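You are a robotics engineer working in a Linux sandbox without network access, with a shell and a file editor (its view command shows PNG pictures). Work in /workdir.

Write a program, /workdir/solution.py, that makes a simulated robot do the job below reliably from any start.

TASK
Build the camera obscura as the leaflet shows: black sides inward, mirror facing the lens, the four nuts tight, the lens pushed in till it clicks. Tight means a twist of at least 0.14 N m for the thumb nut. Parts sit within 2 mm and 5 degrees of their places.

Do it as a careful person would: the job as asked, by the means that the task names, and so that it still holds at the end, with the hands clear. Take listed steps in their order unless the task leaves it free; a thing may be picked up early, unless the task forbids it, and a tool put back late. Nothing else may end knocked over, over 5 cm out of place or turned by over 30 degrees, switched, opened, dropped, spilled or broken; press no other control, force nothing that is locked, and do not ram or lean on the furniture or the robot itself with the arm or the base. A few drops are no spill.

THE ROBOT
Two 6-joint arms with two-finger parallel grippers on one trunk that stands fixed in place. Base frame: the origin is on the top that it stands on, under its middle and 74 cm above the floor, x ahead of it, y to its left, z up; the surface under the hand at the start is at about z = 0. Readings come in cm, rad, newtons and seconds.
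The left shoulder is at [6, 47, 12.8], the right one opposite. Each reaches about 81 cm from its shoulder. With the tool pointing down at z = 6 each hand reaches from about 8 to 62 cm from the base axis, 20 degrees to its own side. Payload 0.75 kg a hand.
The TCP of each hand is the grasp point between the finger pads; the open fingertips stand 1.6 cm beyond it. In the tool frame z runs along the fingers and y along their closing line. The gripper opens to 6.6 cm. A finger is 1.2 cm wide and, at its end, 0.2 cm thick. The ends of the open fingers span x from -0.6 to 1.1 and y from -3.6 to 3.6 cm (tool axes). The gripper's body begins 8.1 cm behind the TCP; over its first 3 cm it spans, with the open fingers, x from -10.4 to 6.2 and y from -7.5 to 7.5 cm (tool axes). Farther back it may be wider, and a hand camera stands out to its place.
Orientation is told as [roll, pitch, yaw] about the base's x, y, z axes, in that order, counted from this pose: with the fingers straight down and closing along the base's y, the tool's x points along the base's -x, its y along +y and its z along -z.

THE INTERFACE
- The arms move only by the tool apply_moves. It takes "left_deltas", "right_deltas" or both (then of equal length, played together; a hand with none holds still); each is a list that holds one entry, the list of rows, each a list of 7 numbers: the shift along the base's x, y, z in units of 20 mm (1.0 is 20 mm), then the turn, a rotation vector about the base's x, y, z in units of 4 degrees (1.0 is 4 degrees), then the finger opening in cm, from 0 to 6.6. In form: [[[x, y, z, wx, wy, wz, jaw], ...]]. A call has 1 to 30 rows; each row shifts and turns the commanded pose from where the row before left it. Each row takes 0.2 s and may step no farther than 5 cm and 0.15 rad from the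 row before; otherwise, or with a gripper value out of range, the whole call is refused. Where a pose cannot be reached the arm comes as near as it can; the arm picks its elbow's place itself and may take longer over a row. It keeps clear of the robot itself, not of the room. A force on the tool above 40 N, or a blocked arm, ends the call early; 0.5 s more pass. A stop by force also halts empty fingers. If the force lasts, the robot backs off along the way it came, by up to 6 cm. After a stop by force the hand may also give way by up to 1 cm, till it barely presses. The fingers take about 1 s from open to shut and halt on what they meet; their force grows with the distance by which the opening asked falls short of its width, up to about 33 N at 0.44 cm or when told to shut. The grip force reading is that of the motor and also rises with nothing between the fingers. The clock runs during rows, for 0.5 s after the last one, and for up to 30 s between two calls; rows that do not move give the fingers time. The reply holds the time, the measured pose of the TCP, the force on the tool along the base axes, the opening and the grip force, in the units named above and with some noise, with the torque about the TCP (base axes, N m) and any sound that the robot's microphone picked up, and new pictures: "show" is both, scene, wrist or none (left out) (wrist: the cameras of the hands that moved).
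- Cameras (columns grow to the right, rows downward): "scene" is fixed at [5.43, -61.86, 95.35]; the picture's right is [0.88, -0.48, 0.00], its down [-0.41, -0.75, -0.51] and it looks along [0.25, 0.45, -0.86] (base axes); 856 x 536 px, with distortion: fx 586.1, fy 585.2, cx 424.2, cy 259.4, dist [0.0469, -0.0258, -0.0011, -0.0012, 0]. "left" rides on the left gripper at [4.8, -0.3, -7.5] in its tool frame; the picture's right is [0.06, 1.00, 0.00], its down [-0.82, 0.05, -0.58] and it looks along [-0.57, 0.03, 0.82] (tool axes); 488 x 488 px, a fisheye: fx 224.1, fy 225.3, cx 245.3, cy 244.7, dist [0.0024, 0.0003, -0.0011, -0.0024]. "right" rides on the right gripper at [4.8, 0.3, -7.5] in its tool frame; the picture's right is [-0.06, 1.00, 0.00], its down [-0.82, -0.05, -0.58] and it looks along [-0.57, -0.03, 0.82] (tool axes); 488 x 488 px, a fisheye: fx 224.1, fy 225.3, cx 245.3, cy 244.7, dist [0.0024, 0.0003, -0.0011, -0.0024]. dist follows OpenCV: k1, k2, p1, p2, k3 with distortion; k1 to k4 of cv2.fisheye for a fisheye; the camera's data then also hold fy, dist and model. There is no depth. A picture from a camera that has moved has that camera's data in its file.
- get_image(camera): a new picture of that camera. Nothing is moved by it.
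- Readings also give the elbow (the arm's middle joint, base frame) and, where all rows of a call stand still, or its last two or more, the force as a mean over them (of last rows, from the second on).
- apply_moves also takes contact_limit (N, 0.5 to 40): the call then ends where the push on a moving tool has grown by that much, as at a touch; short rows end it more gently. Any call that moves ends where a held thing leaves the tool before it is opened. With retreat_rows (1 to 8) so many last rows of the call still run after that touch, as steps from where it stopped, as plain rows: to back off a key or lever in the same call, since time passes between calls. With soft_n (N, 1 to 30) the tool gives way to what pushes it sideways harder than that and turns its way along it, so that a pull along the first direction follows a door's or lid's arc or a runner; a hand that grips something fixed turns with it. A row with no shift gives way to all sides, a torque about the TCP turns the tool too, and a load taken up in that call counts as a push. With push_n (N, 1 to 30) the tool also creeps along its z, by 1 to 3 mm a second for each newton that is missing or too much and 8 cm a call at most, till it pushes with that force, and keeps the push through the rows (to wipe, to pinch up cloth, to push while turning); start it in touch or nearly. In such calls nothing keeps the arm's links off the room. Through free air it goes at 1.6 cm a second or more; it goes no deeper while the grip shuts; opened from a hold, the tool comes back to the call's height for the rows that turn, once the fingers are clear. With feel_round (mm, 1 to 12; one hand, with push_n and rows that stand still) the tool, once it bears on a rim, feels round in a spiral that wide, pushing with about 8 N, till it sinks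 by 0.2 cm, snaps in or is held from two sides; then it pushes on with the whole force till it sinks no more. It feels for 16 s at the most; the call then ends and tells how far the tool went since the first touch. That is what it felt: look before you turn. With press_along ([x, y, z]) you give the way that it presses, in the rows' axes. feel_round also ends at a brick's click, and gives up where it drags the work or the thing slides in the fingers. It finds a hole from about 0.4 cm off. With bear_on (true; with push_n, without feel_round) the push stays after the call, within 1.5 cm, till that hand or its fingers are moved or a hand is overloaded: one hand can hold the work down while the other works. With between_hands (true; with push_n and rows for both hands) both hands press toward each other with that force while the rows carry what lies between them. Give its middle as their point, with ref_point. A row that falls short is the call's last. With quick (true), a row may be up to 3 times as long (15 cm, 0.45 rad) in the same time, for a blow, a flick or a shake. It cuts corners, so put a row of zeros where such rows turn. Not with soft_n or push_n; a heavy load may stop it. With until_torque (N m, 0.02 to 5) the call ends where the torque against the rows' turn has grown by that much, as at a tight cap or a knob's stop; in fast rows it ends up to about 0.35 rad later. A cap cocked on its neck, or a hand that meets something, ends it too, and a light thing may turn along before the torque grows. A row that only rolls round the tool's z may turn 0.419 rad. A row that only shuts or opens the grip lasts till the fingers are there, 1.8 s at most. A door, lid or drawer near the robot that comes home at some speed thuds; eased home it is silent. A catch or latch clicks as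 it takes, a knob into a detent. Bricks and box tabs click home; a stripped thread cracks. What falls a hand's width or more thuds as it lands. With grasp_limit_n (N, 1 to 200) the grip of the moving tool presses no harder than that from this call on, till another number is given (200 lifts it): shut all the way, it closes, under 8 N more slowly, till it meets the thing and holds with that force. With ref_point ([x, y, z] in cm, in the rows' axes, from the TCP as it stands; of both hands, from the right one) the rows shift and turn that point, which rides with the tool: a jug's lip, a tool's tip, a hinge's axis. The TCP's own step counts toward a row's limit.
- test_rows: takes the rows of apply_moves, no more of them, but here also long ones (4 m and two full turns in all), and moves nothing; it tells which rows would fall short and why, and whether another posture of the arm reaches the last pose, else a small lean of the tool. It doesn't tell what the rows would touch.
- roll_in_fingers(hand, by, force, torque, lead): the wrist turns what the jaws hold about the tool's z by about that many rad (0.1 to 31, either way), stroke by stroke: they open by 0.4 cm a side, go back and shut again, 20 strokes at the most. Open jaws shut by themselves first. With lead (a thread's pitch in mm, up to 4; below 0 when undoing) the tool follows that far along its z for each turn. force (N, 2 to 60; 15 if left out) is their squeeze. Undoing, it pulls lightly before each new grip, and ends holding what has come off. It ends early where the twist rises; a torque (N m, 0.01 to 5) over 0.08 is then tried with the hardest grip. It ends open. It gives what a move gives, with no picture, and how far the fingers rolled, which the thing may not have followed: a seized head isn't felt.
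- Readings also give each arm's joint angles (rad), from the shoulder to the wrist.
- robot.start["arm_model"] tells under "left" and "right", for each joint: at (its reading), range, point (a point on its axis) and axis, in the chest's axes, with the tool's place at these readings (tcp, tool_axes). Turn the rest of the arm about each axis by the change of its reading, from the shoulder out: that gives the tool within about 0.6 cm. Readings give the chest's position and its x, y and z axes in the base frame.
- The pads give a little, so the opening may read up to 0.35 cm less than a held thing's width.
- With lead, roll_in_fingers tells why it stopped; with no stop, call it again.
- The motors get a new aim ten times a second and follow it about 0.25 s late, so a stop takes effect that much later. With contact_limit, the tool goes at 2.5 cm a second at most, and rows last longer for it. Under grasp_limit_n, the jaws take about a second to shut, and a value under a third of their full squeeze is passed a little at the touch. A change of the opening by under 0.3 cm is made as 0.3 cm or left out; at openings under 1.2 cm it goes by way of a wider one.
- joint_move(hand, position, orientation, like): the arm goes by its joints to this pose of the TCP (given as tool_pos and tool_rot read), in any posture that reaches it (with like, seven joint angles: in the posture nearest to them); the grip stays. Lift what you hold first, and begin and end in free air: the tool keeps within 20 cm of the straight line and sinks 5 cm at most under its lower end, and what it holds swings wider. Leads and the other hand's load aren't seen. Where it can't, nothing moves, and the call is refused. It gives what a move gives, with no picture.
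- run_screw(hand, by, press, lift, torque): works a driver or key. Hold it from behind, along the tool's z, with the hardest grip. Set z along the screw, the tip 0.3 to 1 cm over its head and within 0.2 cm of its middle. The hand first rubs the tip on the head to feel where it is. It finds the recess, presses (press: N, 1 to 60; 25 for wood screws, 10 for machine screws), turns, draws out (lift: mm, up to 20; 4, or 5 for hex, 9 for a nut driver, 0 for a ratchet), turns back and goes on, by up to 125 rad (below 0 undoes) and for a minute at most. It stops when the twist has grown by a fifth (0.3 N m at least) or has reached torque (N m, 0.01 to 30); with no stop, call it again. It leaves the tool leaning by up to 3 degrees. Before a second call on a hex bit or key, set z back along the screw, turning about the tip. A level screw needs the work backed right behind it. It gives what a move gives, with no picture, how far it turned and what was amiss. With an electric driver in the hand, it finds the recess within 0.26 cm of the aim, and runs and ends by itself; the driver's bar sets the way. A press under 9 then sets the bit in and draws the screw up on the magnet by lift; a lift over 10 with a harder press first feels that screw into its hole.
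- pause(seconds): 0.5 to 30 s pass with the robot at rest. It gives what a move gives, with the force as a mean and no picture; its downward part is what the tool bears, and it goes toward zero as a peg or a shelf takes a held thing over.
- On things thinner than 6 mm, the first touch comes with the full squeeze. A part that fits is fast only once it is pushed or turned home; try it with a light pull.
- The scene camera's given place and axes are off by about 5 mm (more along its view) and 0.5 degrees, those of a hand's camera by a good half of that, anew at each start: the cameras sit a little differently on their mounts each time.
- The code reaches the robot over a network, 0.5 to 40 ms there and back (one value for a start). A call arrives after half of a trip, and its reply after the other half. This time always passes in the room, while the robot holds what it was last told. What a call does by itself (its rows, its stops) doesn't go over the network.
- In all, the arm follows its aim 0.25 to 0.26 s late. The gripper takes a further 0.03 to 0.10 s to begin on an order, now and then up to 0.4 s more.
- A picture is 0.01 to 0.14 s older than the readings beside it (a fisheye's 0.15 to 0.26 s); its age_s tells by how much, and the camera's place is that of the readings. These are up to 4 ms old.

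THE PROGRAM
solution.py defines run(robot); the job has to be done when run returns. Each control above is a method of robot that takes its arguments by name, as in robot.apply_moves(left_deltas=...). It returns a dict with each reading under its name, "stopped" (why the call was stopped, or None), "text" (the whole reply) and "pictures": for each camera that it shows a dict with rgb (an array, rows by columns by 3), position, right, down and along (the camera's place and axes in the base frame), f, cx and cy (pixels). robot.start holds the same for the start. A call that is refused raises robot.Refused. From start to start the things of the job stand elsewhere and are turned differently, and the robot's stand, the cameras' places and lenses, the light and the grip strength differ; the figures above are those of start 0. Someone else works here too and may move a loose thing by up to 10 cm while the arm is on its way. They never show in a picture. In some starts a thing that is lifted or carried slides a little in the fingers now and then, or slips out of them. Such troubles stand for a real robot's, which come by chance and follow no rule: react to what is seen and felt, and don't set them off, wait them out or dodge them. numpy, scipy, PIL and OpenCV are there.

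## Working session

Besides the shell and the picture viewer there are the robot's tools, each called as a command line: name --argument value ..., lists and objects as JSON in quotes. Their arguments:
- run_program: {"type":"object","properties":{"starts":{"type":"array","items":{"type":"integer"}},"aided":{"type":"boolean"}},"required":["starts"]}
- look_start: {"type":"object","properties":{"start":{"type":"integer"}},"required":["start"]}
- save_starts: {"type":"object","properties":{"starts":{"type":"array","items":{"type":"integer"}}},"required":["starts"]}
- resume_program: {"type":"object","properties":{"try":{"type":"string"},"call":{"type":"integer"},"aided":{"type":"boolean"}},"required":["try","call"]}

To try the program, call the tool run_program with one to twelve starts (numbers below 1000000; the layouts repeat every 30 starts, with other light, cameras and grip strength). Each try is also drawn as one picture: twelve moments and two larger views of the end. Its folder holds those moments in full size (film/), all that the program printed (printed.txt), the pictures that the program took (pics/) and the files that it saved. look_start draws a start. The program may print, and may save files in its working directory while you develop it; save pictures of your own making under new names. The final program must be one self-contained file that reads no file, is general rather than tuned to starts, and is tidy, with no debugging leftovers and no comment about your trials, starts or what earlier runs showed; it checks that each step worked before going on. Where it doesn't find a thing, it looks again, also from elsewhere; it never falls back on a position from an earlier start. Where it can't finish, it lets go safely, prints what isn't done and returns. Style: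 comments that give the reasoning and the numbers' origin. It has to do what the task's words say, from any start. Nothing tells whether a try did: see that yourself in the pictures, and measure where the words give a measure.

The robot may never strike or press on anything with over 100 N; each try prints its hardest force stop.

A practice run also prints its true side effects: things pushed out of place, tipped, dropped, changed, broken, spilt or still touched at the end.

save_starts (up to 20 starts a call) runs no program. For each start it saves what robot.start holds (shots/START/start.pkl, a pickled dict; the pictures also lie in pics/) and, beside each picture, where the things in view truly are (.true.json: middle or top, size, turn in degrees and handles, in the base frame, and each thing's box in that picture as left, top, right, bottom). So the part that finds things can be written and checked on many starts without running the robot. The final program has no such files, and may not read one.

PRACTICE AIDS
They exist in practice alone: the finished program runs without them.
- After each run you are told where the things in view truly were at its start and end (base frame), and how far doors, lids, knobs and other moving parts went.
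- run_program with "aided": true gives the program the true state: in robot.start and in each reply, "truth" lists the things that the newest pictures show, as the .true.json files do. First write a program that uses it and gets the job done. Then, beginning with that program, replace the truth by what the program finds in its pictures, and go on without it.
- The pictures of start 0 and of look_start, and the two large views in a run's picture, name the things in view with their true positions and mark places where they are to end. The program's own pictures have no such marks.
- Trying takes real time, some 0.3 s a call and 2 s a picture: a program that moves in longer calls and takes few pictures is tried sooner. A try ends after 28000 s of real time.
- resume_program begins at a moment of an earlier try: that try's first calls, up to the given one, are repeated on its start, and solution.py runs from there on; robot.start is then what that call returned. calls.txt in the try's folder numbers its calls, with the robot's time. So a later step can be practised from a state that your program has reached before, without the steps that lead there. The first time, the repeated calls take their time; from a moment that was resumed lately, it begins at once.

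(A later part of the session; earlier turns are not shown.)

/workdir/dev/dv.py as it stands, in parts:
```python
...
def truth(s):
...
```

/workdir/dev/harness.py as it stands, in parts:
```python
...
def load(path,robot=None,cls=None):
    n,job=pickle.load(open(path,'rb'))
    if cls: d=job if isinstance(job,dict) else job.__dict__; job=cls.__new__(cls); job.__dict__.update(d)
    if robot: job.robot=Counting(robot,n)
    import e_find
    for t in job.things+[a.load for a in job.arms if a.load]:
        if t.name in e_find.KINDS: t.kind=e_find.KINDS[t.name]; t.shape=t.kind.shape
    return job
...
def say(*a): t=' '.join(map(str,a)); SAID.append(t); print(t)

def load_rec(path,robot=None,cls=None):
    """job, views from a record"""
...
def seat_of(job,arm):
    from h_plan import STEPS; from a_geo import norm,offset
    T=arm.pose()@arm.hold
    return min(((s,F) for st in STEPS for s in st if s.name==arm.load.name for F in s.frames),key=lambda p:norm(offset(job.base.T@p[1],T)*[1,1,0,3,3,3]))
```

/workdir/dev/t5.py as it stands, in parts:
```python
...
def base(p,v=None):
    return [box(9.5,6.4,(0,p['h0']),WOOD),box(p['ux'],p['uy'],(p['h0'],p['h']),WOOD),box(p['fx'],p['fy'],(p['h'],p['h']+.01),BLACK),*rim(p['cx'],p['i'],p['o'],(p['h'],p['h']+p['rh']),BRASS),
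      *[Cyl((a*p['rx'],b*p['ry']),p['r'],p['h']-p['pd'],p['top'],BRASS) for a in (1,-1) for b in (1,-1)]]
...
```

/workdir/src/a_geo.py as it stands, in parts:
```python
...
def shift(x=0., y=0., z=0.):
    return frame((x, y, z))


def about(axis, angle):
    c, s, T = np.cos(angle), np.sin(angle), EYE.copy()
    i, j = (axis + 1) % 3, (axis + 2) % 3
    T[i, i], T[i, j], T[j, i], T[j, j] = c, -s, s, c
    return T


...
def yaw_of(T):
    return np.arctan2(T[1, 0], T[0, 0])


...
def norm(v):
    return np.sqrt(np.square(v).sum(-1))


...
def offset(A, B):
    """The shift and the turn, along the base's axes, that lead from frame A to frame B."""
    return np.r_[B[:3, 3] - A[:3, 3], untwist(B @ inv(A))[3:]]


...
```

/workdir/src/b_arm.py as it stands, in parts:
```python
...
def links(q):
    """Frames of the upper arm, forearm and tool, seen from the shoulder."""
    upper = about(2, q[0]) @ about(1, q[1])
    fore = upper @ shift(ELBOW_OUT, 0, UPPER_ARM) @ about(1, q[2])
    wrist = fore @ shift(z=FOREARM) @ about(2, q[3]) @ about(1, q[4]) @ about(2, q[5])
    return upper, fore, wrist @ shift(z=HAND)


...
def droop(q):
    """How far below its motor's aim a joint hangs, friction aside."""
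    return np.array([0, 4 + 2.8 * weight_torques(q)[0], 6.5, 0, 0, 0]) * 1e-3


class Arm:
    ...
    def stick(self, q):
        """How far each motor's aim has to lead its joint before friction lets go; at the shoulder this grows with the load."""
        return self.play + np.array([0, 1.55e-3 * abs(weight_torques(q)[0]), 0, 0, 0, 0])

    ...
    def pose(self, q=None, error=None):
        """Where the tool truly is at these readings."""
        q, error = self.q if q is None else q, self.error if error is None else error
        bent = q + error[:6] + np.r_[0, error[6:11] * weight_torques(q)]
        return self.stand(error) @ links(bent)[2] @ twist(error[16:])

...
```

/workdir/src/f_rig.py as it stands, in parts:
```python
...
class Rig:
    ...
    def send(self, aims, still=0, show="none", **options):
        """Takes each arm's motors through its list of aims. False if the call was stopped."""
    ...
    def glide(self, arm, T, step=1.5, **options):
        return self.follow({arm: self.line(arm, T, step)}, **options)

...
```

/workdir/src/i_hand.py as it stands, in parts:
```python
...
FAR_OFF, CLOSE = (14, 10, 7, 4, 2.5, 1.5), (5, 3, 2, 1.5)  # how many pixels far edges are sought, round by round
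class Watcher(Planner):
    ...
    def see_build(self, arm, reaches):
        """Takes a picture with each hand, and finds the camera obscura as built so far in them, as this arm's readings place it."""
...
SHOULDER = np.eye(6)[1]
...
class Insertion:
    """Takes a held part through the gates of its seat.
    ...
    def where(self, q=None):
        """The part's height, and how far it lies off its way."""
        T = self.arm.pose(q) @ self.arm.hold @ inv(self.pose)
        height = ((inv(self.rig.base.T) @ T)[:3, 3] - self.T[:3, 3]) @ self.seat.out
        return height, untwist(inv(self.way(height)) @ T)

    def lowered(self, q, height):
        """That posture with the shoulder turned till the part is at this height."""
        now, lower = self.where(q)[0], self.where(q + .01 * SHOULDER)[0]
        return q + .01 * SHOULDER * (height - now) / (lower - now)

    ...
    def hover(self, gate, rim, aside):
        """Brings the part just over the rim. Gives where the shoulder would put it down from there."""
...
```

View /workdir/a.png

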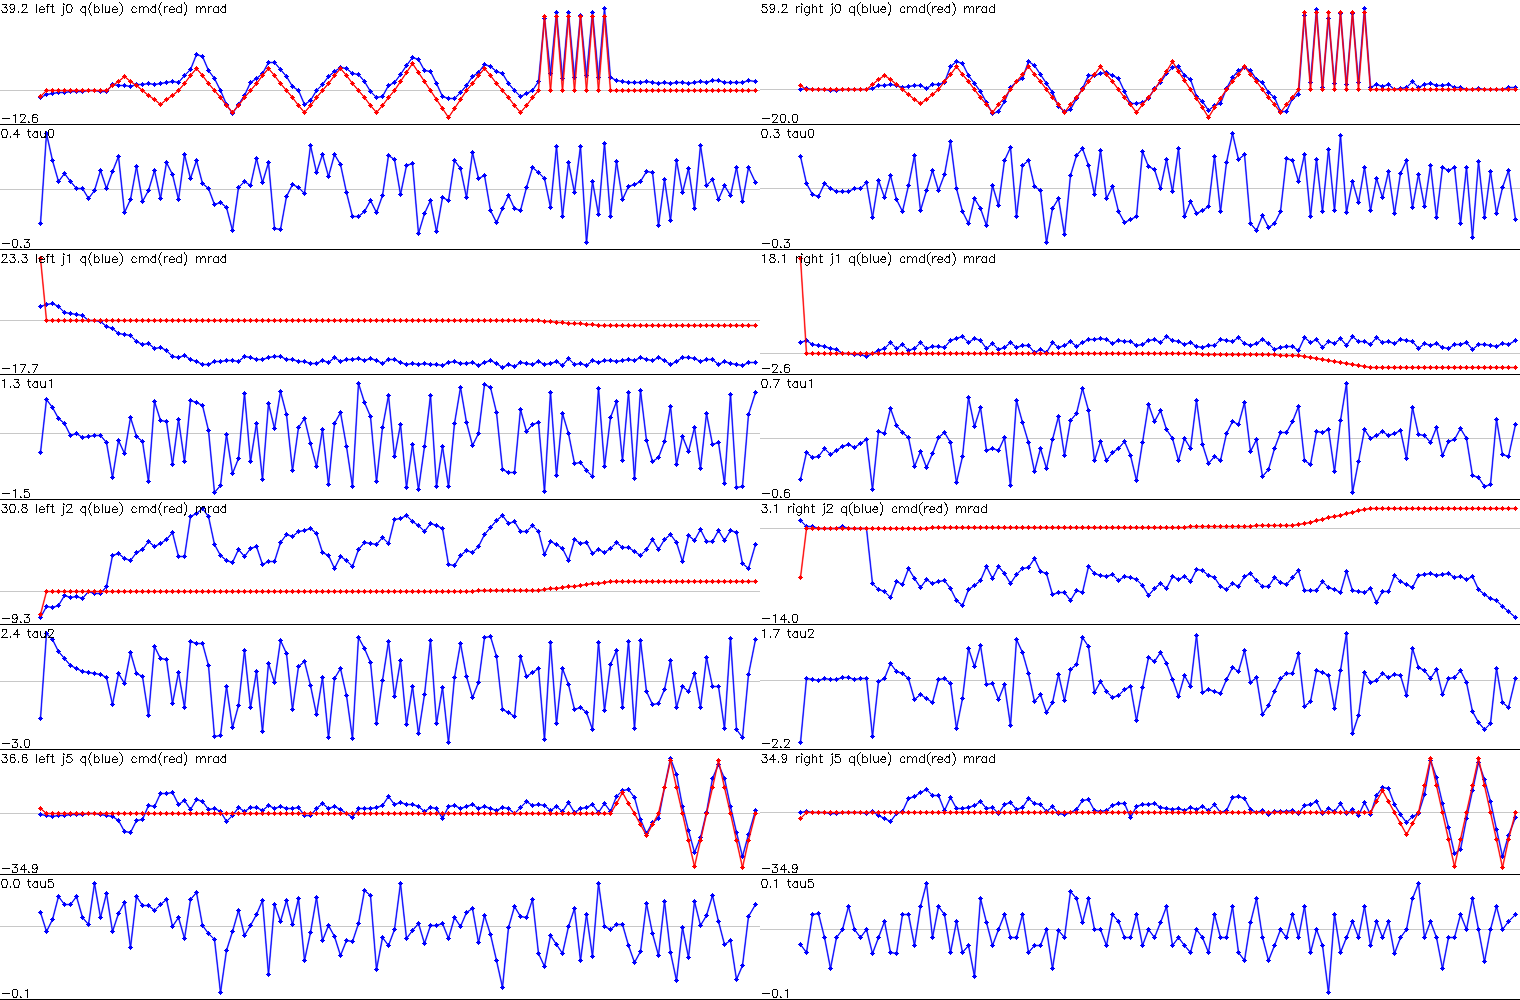

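```bash
cd /workdir/dev; cat > t32.py <<'EOF'
import sys; sys.path.insert(0,'/workdir/dev')
from harness import *
from i_hand import *
L,qs=pickle.load(open('/workdir/runs/041_start24/log.pkl','rb'))
D,tags=pickle.load(open('d31.pkl','rb'))
for n,(Q,Tau,C) in D.items():
    def off(q): 
        o=offset(links(qs[n])[2],links(q)[2]); R=about(2,qs[n][0])[:3,:3]; return np.r_[o[:3]@R*10,o[3:]@R*1e3].round(1)
    print(n,'droop',droop(qs[n])*1e3,'mid step',(C[1]*1e3).round(1))
    for i in (0,1,2,11,12,13,14,20): print(i,tags[i],((Q[i]-qs[n])*1e3).round(1),off(Q[i]),Tau[i][:3].round(1))
    m=(Q-C+C[1])[30:84].mean(0); print('mean',((m-qs[n])*1e3).round(1),off(m))
    X=np.array([off(q) for q in (Q-C+C[1])[30:84]]); print('sd',X.std(0),'corr',[round(np.corrcoef(Tau[30:84-k,2],Tau[30+k:84,2])[0,1],2) for k in (1,2,3)])
EOF
python t32.py; python - <<'EOF'
import pickle
L,qs=pickle.load(open('/workdir/runs/041_start24/log.pkl','rb'))
print(L[13][2]['text'][:300]); print([round(b[2]['clock']-a[2]['clock'],2) for a,b in zip(L[:30],L[1:30])])
EOF
```

```text
left droop [ 0.   26.31  6.5   0.    0.    0.  ] mid step [  3.  -23.3   8.4   0.    2.5  -3.5]
0 still [ -9.4  25.9 -10.4   2.3   1.8  -5.7] [  3.5  -5.  -11.    0.   17.3  -4. ] [-0.2 -0.5 -1.8]
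1 mid [-8.1 26.8 -6.4  2.6 -1.1 -6.5] [  3.5  -4.2 -12.8   0.   19.3  -2. ] [0.4 0.9 2.4]
2 still [-7.8 27.1 -7.   2.9  1.3 -7.2] [  3.1  -3.9 -12.9   0.   21.3  -1. ] [0.2 0.7 2.1]
11 still [-6.5 18.5  0.9  2.8 -4.1 -6.8] [  2.2  -3.2 -10.6   0.   15.3   0. ] [ 0.  -0.2  0.2]
12 0.05 x25 [-3.5 17.8 12.3  2.8 -7.7 -6.9] [  1.   -1.5 -14.2  -0.   22.3   3. ] [ 0.1 -1.2 -1.1]
13 0.05 x25 [-3.6 15.9 13.1  5.8 -6.6 -9.8] [  0.5  -1.  -13.5   1.8  22.3   5.8] [ 0.2 -0.2  0.4]
14 0.05 x25 [ -3.7  15.3  11.3   8.8  -6.1 -17.3] [  0.7  -0.4 -12.5   1.7  20.3  12.8] [-0.1 -0.5 -0.1]
20 0.05 x25 [ -2.6  10.5  16.7  -0.5 -12.9   7.8] [  0.7  -1.6 -11.3   2.8  14.3  -9.8] [-0.1  0.3  1.2]
mean [ -1.7   5.4  17.3  -1.5 -10.7  -1.9] [-0.2 -1.3 -8.8 -2.3 11.9 -0.2]
sd [0.63 1.19 1.68 2.13 3.32 3.19] corr [np.float64(-0.03), np.float64(-0.05), np.float64(-0.2)]
right droop [ 0.   17.94  6.5   0.    0.    0.  ] mid step [ -3.  -18.1   7.7   0.    2.8   3.5]
0 still [ -1.6   0.1  17.2   3.  -10.3  -3.7] [-1.5  0.  -5.2  3.   7.   2. ] [ 0.2 -0.5 -2.2]
1 mid [-0.6  0.4 16.2 -0.  -7.6 -2.6] [-1.9 -0.2 -5.  -0.   9.   2. ] [ 0.  -0.2  0.1]
2 still [-1.4 -0.2 16.3 -0.  -7.1 -3.4] [-2.  -0.5 -4.8 -0.   9.   2. ] [-0.  -0.2  0. ]
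11 still [-1.7 -2.5 16.  -0.  -4.5 -3.7] [-2.7 -0.6 -3.9 -0.   9.   2. ] [ 0.  -0.   0.1]
12 0.05 x25 [-0.7 -2.   7.4  2.  -2.4 -2.8] [-1.2  0.1 -1.5  2.   3.   2. ] [-0.1 -0.6 -2. ]
13 0.05 x25 [ 1.5 -1.4  6.3 -0.  -1.9 -5.5] [-1.1  0.5 -1.4 -0.   3.   7. ] [ 0.   0.1 -0.1]
14 0.05 x25 [ 1.7 -1.1  6.  -0.  -1.9 -7.3] [-1.   0.6 -1.4 -0.   3.   9. ] [-0.   0.1  0.1]
20 0.05 x25 [ 1.5 -0.   6.7  1.  -4.7  9.5] [-0.5  0.8 -2.   1.   2.  -8. ] [-0.1 -0.1 -0.5]
mean [-0.1 -0.1  7.8  1.  -6.  -0.3] [-0.4  0.2 -2.3  1.   1.7  0.2]
sd [0.32 1.05 0.36 1.49 1.25 3.65] corr [np.float64(0.26), np.float64(0.09), np.float64(-0.27)]
clock: 55.8
left_tool_pos: [41.39, 2.25, 20.65]
left_tool_rot: [0.002, -0.414, -0.895]
left_wrist_force: [2.0, -1.5, 0.7]
left_mean force: [1.31, -2.22, 0.03]
left_wrist_torque: [-0.04, 0.04, -0.01]
left_finger_gap: 6.61
left_grip_force: 0.1
left_joint angles: [0.904, 0.48, 0.0, 1.016, -0.005, 1.234
[1.7, 3.5, 3.5, 3.5, 3.5, 3.6, 3.5, 3.5, 3.5, 3.5, 3.5, 6.5, 6.6, 6.5, 6.5, 6.5, 6.5, 6.5, 6.5, 6.5, 6.6, 6.5, 6.5, 5.5, 5.5, 5.5, 5.6, 5.5, 5.5]
```

```bash
cd /workdir
cd dev; cat t25.py; python - <<'EOF'
from dv import *
for s in range(30):
    T=truth(s); f=lambda n:' '.join('(%3.0f,%3.0f,%4.0f)'%(*t.T[:2,3],yaw_of(t.T)/DEG) for t in T if t.name==n)
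    print('%2d B'%s,f('camera base'),'S',f('side panel'),'E',f('end panel'),'L',f('lens board'))
EOF
```

```text
from dv import *
from h_plan import *
from scipy.sparse.csgraph import dijkstra
import scipy.sparse as sp
st=pickle.load(open('/workdir/shots/0/start.pkl','rb'))
arms=[Arm(n,st) for n in ('left','right')]
def cost(arm,T,G,away):
    t=T@G; qs=[arm.angles(t),arm.angles(shift(*away)@t)]
    c=max(map(strain,qs))
    return c if c==np.inf or abs(qs[0][5]-qs[1][5])<1 else np.inf
def stretch(arm,B,tool):
    w=B[...,:3,:3]@at(tool,(0,0,-HAND))+B[...,:3,3]-arm.shoulder
    u=np.hypot(ELBOW_OUT,UPPER_ARM)
    bend=np.arccos(np.clip(((w*w).sum(-1)-u*u-900)/(60*u),-1,1))
    return np.where(bend<24*DEG,99,(np.maximum(0,50*DEG-bend)/(15*DEG))**2)
NM={'frosted screen':'screen','viewing hood':'hood','grooved post':'post','thumb nut':'nut','camera base':'base'}
ims=[]
for s in range(30):
    th=truth(s)
    for t in th: t.name=NM.get(t.name,t.name)
    base=[t for t in th if t.name=='base'][0]
    N=14; xs=base.T[0,3]+np.arange(-N,N+1); ys=base.T[1,3]+np.arange(-N,N+1); yaws=yaw_of(base.T)+np.arange(-18,18)*10*DEG
    B=np.array([flat(x,y,a) for a in yaws for y in ys for x in xs])
    total=0; each=[]
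    for step in STEPS:
        for seat in step:
            H=HANDLING[seat.name]; best=np.full(len(B),99.)
            for arm in arms:
                for G,c in H.grasps:
                    if seat.name=='nut' and G[2,2]>-.99: continue
                    pk=0
                    if 'panel' in seat.name or 'board' in seat.name: pk=max(cost(arm,t.T,G,(0,0,H.rise)) for t in th if t.name==seat.name)
                    if seat.name=='lens' and arm.side>0: continue
                    if pk==np.inf: continue
                    for F in seat.frames[:1 if seat.name=='nut' else 4]:
                        best=np.minimum(best,c+pk+stretch(arm,B,shift(*seat.out*(seat.depth+1))@F@G))
                    if seat.name=='nut': break
            total=total+best; each.append(best)
    each=np.array(each)
    def freemap(obst):
        pts=np.vstack([at(t.T,t.shape.skin) for t in obst]); pts=pts[norm(pts[:,:2]-base.T[:2,3])<33][:,:2]
        pts=np.unique(np.round(pts*2)/2,axis=0)
        fr=[]
        for a in yaws:
            P=(pts[None]-B[:len(xs)*len(ys),None,:2,3])@about(2,a)[:2,:2]
            fr.append(norm(np.maximum(np.abs(P)-[9.5,6.4],0)).min(1))
        return np.concatenate(fr)
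    fixed=[Thing(MAST,EYE)]+[Thing(ARM_FOOT,shift(*a.shoulder[:2])) for a in arms]
    res=[]
    for obst in ([t for t in th if t is not base],[t for t in th if t is not base and t.name not in('nut','post')]):
        room=freemap(obst+fixed); i0=18*len(xs)*len(ys)+N*len(xs)+N
        ok=(room>=min(1,room[i0]-.01))&(B[:,0,3]<=max(base.T[0,3],34))
        idx=np.arange(len(B)).reshape(36,len(ys),len(xs)); a=[];b=[];w=[]
        for p,q,c in ((idx[:-1],idx[1:],1.5),(idx[:,:-1],idx[:,1:],1),(idx[:,:,:-1],idx[:,:,1:],1)):
            m=ok[p]&ok[q]; a+=[p[m]];b+=[q[m]];w+=[np.full(m.sum(),c)]
        d=dijkstra(sp.csr_matrix((np.concatenate(w),(np.concatenate(a),np.concatenate(b))),shape=(len(B),)*2),directed=False,indices=i0)
        k=(total+.25*d).argmin(); res.append(k)
        print(('%2d (%3.0f,%3.0f,%4.0f) c=%5.1f max %4.1f room %.1f'%(s,*base.T[:2,3],yaw_of(base.T)/DEG,total[i0],each[:,i0].max(),room[i0])) if len(res)==1 else '','-> (%3.0f,%3.0f,%4.0f) c=%5.1f max %4.1f d=%4.1f'%(*B[k][:2,3],yaw_of(B[k])/DEG,total[k],each[:,k].max(),d[k]),end='')
    print(flush=True)
    im=np.full((300,260,3),255,np.uint8)
    P=lambda p:np.round(np.c_[130-p[:,1]*3.2,250-p[:,0]*4*.8]).astype(np.int32)
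    for t in th+fixed: cv2.polylines(im,[cv2.convexHull(P(at(t.T,t.shape.skin)))],True,(0,0,0))
    for k,c in zip(res,((255,0,0),(0,160,0))):
        cv2.polylines(im,[P(at(B[k],[(-9.5,-6.4,0),(9.5,-6.4,0),(9.5,6.4,0),(-9.5,6.4,0),(-12,0,0)]))],True,c)
    cv2.putText(im,str(s),(5,70),0,.6,(0,0,255)); ims.append(im[50:270])
u.save('/workdir/a.png',u.grid(ims,6))
 0 B ( 25, -8,  -3) S ( 28, 12,-102) ( 39, 12, -65) E ( 30, 30, -99) L ( 17, 20, -80)
 1 B ( 27,-12, -77) S ( 23,  9,-114) ( 33,  8, -89) E ( 38, 22,-112) L ( 11, 27, -59)
 2 B ( 32, -1,-163) S ( 23, 26,-114) ( 41, 21, -84) E ( 34, 30, -92) L ( 12, 29, -78)
 3 B ( 19, -2, -87) S ( 15, 16, -57) ( 25, 19, -59) E ( 32, 34, -93) L ( 22, 36,-104)
 4 B ( 24, 15,-135) S ( 26, 35, -88) ( 35, 40, -80) E ( 44, 44, -73) L ( 20, 55,-109)
 5 B ( 30, 14, -87) S ( 15, 27,-108) ( 39, 32, -78) E ( 30, 34,-109) L ( 25, 44, -99)
 6 B ( 21, 22,  61) S ( 24, 42, -98) ( 36, 38, -88) E ( 41, 52, -68) L ( 28, 54, -82)
 7 B ( 30,-14, -16) S ( 16,  8, -70) ( 33, 13,-111) E ( 25, 26, -88) L ( 13, 21, -90)
 8 B ( 21, -7, -89) S ( 18, 11, -83) ( 33,  1, -76) E ( 29, 32, -98) L ( 14, 26, -56)
 9 B ( 35,-13, -13) S ( 15,  3, -83) ( 29,  9, -67) E ( 33, 26,-111) L ( 12, 28, -78)
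10 B ( 37, -1, -97) S ( 22, 25, -85) ( 39, 22, -64) E ( 40, 40, -97) L ( 19, 38, -74)
11 B ( 26,  4,  -9) S ( 26, 25, -97) ( 35, 22, -82) E ( 37, 38, -81) L ( 21, 38,-102)
12 B ( 25, -6, -78) S ( 20, 13,-120) ( 34, 16, -90) E ( 25, 35, -86) L (  9, 19,-108)
13 B ( 16,-11,  -6) S ( 20,  7,-104) ( 30,  6, -64) E ( 26, 28, -93) L ( 12, 25, -94)
14 B ( 34, 10, -81) S ( 18, 30, -65) ( 31, 35,-114) E ( 36, 49, -84) L ( 20, 44,-109)
15 B ( 38,-11, -84) S ( 25, 15,-114) ( 36, 15,-110) E ( 48, 21, -76) L ( 15, 26, -94)
16 B ( 34, -3, -88) S ( 12, 19, -78) ( 31, 20, -73) E ( 39, 35, -65) L ( 27, 40, -69)
17 B ( 32, -9, -93) S ( 26, 17, -74) ( 37, 12, -78) E ( 43, 28, -77) L ( 12, 28,-105)
18 B ( 20,  9,   1) S ( 22, 28, -94) ( 33, 20, -88) E ( 28, 40, -52) L ( 11, 32,-120)
19 B ( 33, -1, -98) S ( 26, 22, -89) ( 38, 18,-105) E ( 45, 36, -91) L ( 18, 34, -87)
20 B ( 35, -8, -83) S ( 25, 14, -84) ( 42, 14, -62) E ( 36, 28, -66) L ( 26, 26, -92)
21 B ( 17,  4,  94) S ( 23, 23,-103) ( 34, 25, -84) E ( 36, 40,-110) L ( 24, 37,-123)
22 B ( 16,  1,   0) S ( 13, 26, -92) ( 27, 30, -86) E ( 29, 42,-100) L ( -1, 31,-108)
23 B ( 25,-13,-177) S ( 26, 13, -56) ( 42, 11, -69) E ( 30, 26, -97) L ( 13, 23, -59)
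24 B ( 18, -9,-102) S (  8, 10, -60) ( 18, 13, -90) E ( 27, 18, -88) L (  7, 30, -56)
25 B ( 31, -0, -88) S ( 13, 13, -67) ( 23, 26, -78) E ( 31, 36, -62) L ( 13, 32,-116)
26 B ( 36, -4, -82) S ( 12, 17, -77) ( 29, 16, -87) E ( 32, 31, -87) L ( 22, 37, -71)
27 B ( 29, -8,-108) S ( 25, 12, -90) ( 38, 14, -96) E ( 46, 30, -97) L ( 22, 26, -71)
28 B ( 42,  2,  81) S ( 11, 15, -74) ( 29, 29, -58) E ( 38, 45, -59) L ( 16, 34,-114)
29 B ( 34,-10,-102) S ( 24, 13,-103) ( 40, 14, -57) E ( 49, 29, -93) L ( 18, 29, -96)
```

```bash
cd /workdir/dev; cat > t33.py <<'EOF'
from harness import *
from i_hand import *
class J(Hands,Debug): pass
for p in ('039_start24/rec_0147*','039_start24/rec_0191*','039_start24/rec_0233*','039_start24/rec_0372*'):
    job,v=load_rec(p,None,J); a=[a for a in job.arms if a.load][0]
    print(a.name,a.load.name,'bend %.0f lean %.0f'%((a.q[2]-STRAIGHT)/DEG,np.arccos(-a.pose()[2,2])/DEG),a.q,'radial %.0f'%norm((a.pose()[:3,3]-a.shoulder)[:2]),a.play*1e3)
EOF
python t33.py; python - <<'EOF'
from dv import *
for s in range(30):
    T=truth(s); f=lambda n:' '.join('(%2.0f,%3.0f)'%(*t.T[:2,3],) for t in T if t.name==n)
    print('%2d'%s,'M',f('mirror block'),'T',f('top plate'),'Sc',f('frosted screen'),'H',f('viewing hood'),'P',f('grooved post'),'N',f('thumb nut')) if s%3==0 else 0
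EOF
```

```text
left post bend 51 lean 0 [-1.35  0.44  1.08 -0.08  1.61 -2.67] radial 48 [ 3.68 10.35  6.73  2.54  3.    3.5 ]
left post bend 53 lean 15 [-1.15  0.42  1.12 -0.22  1.38  0.69] radial 52 [3.81 9.01 7.51 1.74 3.66 1.4 ]
left post bend 39 lean 30 [-1.39  0.6   0.88 -0.27  1.17  0.46] radial 61 [ 4.77 10.38  7.98  2.29  3.97  2.39]
right side panel bend 97 lean 19 [ 1.41 -0.1   1.88  0.    0.99  0.01] radial 39 [ 3.21 11.38  9.14  2.43  3.35  1.73]
 0 M (30,-53) T (22,-33) Sc (59,-44) H (44,-26) P (56, 19) (20, 13) (37, 32) (32, 19) N (37, 25) (35,-35) (44,-16)
 3 M (20,-34) T ( 2,-16) Sc (30,-50) H (41,  0) P (35, 26) (15, 28) (40, 22) ( 8, 29) N (36,  8) (48,-18) (40,-36)
 6 M (25,-23) T (24, -5) Sc (41,-25) H (51,-12) P (38, 28) (43, 64) (40, 22) (31, 46) N (50, 37) (42, 12) (50, 20)
 9 M (25,-53) T (23,-34) Sc (68,-45) H (44,-39) P (42,  7) (38, 38) (43, 28) (40, -1) N (44, 13) (12, -7) (50,-21)
12 M (28,-48) T (23,-28) Sc (-2,-33) H (42,-21) P (37,  1) (45, 23) (22, 42) (39, 29) N (28, 20) (48,-35) ( 8,-10)
15 M (22,-42) T (39,-34) Sc ( 8,-23) H (22,-20) P (47,  6) (52, 28) (25, -9) (37, 39) N (19, -3) (59,-34) (49,-10)
18 M (19,-31) T (26,-11) Sc (60,-32) H (44,-20) P (41, 27) (46, 30) (46, 44) (33, 31) N (33, 51) (39,  2) (37, 11)
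21 M (26,-43) T (16,-20) Sc (53,-42) H (38,  5) P (43, 18) (48, 31) (55, 26) (36, 15) N (60, 30) (30, -3) (39, -8)
24 M (28,-45) T (22,-32) Sc (-4,-29) H (23,-60) P (27,  5) (36,-16) (14, 19) (36, 10) N (37,-23) (-2,-22) (31,-20)
27 M (31,-49) T (14,-30) Sc (58,-50) H (38,-30) P (52,  8) (56, 14) ( 9, 19) (34,  8) N (41,-18) (60,  7) (12, -0)
```

```bash
cd /workdir; cat > solution.py <<'EOF'
import os; os.environ['OPENBLAS_NUM_THREADS']='1'
import sys; sys.path.insert(0,'/workdir/dev')
from harness import *
from i_hand import *
class J(Hands,Debug): pass
def wiggle(ins,rim,A,past,rows=20,phase=0,period=4):
    arm=ins.arm; q0=arm.q; joints=[0,3,4,5]
    here=arm.pose()@arm.hold
    levers=np.array([offset(here,arm.pose(q0+s)@arm.hold) for s in 1e-5*np.eye(6)[joints]])/1e-5
    w=np.array([1,1,.3,3,3,10])
    M=np.zeros((6,2)); M[joints]=np.linalg.pinv((levers*w).T)[:,:2]
    k=np.arange(rows); d=phase+(k//period)*np.pi*2/5
    amp=A*np.sin(2*np.pi*(k+1)/period)
    path=np.linspace(ins.lowered(q0,min(rim+.1,ins.where()[0])),ins.lowered(q0,rim)+past*SHOULDER,rows)+(amp[:,None]*np.c_[np.cos(d),np.sin(d)])@M.T
    ways=np.sign(np.round(np.diff([q0,*path],axis=0),5))
    ins.rig.send({arm:path+ways*arm.stick(q0)},1)
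    return ins.where()[0]
@quiet
def run(robot):
    job,views=load_rec(REC,robot,J)
    arm=[a for a in job.arms if a.load][0]; seat,T=seat_of(job,arm)
    ins=Insertion(job,arm,seat,T); gate=seat.gates[0]
    dice=np.random.default_rng(0)
    for n in range(14):
        a=dice.uniform(0,6.3); e=(.15,.25)[n%2]; aside=np.r_[e*np.cos(a),e*np.sin(a),0,0,0,0]; A=(.4,.4,.6,.6)[n%4]
        job.glide(arm,shift(z=10.3-ins.where()[0])@arm.pose())
        over=ins.hover(gate,9.6,aside); hs=[]
        for rim in (9.6,8.9):
            if ins.where()[0]>rim-.25 and ins.where()[0]<rim+.8: hs.append(wiggle(ins,rim,A,.010,phase=n))
        say(n,A,'over',(over[:2]*10).round(1),np.round(hs,2),(ins.where()[1][:2]*10).round(1),job.reply[arm.name+'_wrist_force'][2])
        if n%4==3: b=job.base.T; job.see_build(arm,CLOSE); say('   base',(offset(b,job.base.T)*[10,10,10,0,0,57])[[0,1,5]].round(1))
REC='039_start24/rec_0233*'
EOF
```

```text
(no output)
```

resume_program --try "039_start24" --call 233

```text
start 24: the program ran to its end; ended at 573 s after 72 calls; force stops 0; side effects: obscura post2 is still touched; picture: runs/042_start24/film.png
truly, at the start (base frame, cm): camera base middle [17.8, -8.7, 5.5], turned -102.0 degrees; mirror block middle [27.6, -45.2, 3.1], turned -94.0 degrees; grooved post middle [26.8, 5.2, 4.0], turned 148.0 degrees; grooved post middle [36.1, -16.0, 4.0], turned 80.0 degrees; grooved post middle [13.9, 19.2, 4.0], turned -11.0 degrees; grooved post middle [35.9, 9.7, 4.0], turned -45.0 degrees; side panel middle [7.9, 9.7, 4.6], turned -60.0 degrees; side panel middle [18.5, 13.3, 4.6], turned -90.0 degrees; end panel middle [26.6, 17.8, 4.6], turned -88.0 degrees; lens board middle [6.7, 29.8, 4.6], turned -56.0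 degrees; top plate middle [21.8, -31.9, 1.4], turned -165.0 degrees; frosted screen middle [-4.3, -29.0, 0.7], turned -68.0 degrees; viewing hood middle [22.8, -59.9, 2.8], turned -81.0 degrees; thumb nut middle [37.3, -22.9, 0.6], turned 71.0 degrees; thumb nut middle [-1.7, -21.6, 0.6], turned 85.0 degrees; thumb nut middle [30.9, -19.6, 0.6], turned -100.0 degrees
truly, at the end (base frame, cm): camera base middle [17.8, -8.7, 5.5], turned -102.0 degrees; mirror block middle [17.5, -10.7, 4.9], turned -102.0 degrees; grooved post middle [15.2, -0.8, 5.4], turned -103.0 degrees; grooved post middle [20.5, -16.6, 5.4], turned 78.0 degrees; grooved post middle [12.2, -14.9, 13.8], turned -13.0 degrees; grooved post middle [23.5, -2.6, 5.4], turned 167.0 degrees; side panel middle [7.9, 9.7, 4.6], turned -60.0 degrees; side panel middle [18.5, 13.3, 4.6], turned -90.0 degrees; end panel middle [26.6, 17.8, 4.6], turned -88.0 degrees; lens board middle [6.7, 29.8, 4.6], turned -56.0 degrees; top plate middle [21.8, -31.9, 1.4], turned -165.0 degrees; frosted screen middle [-4.3, -29.0, 0.7], turned -68.0 degrees; viewing hood middle [22.8, -59.9, 2.8], turned -81.0 degrees; thumb nut middle [3.1, -9.7, 0.6], turned 68.0 degrees; thumb nut middle [37.3, -22.9, 0.6], turned 71.0 degrees; thumb nut middle [-1.7, -21.6, 0.6], turned 85.0 degrees
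0 0.4 over [ 0.2 -2.2] [8.28] [ 0.  -1.1] 0.0
1 0.4 over [-1.7  4.9] [9.53 9.52] [0.3 3.4] 9.9
2 0.6 over [1.5 0.7] [8.31] [0.5 2.1] -3.2
3 0.6 over [2.5 0.3] [8.62] [1.4 0.1] -3.0
   base [ 0.3 -0.3 -0. ]
4 0.4 over [-0.8 -1. ] [8.96 8.57] [-0.5  0.1] 1.0
5 0.4 over [ 2.4 -0.9] [8.24] [ 0.8 -1.8] 5.4
6 0.6 over [-0.9 -1. ] [8.8  7.75] [-1.2 -0.4] 1.8
7 0.6 over [-0.5 -2.9] [8.76 7.96] [ 0.2 -0.5] 2.9
   base [0.  0.1 0. ]
8 0.4 over [-1.6 -0.8] [8.66 7.65] [-1.1  2.1] 4.3
9 0.4 over [ 1.6 -1.9] [8.15] [ 0.1 -0.1] -1.5
10 0.6 over [-0.1 -0.5] [8.18] [-1.2  1. ] -3.6
11 0.6 over [2.3 0.1] [9.33 7.91] [ 0.6 -0.3] 4.3
   base [-0.2  0.2 -0. ]
12 0.4 over [ 0.6 -1.2] [8.4] [-0.9 -1.4] -3.3
13 0.4 over [2.1 0.4] [8.72 8.  ] [-0.6  2.1] 0.7
```

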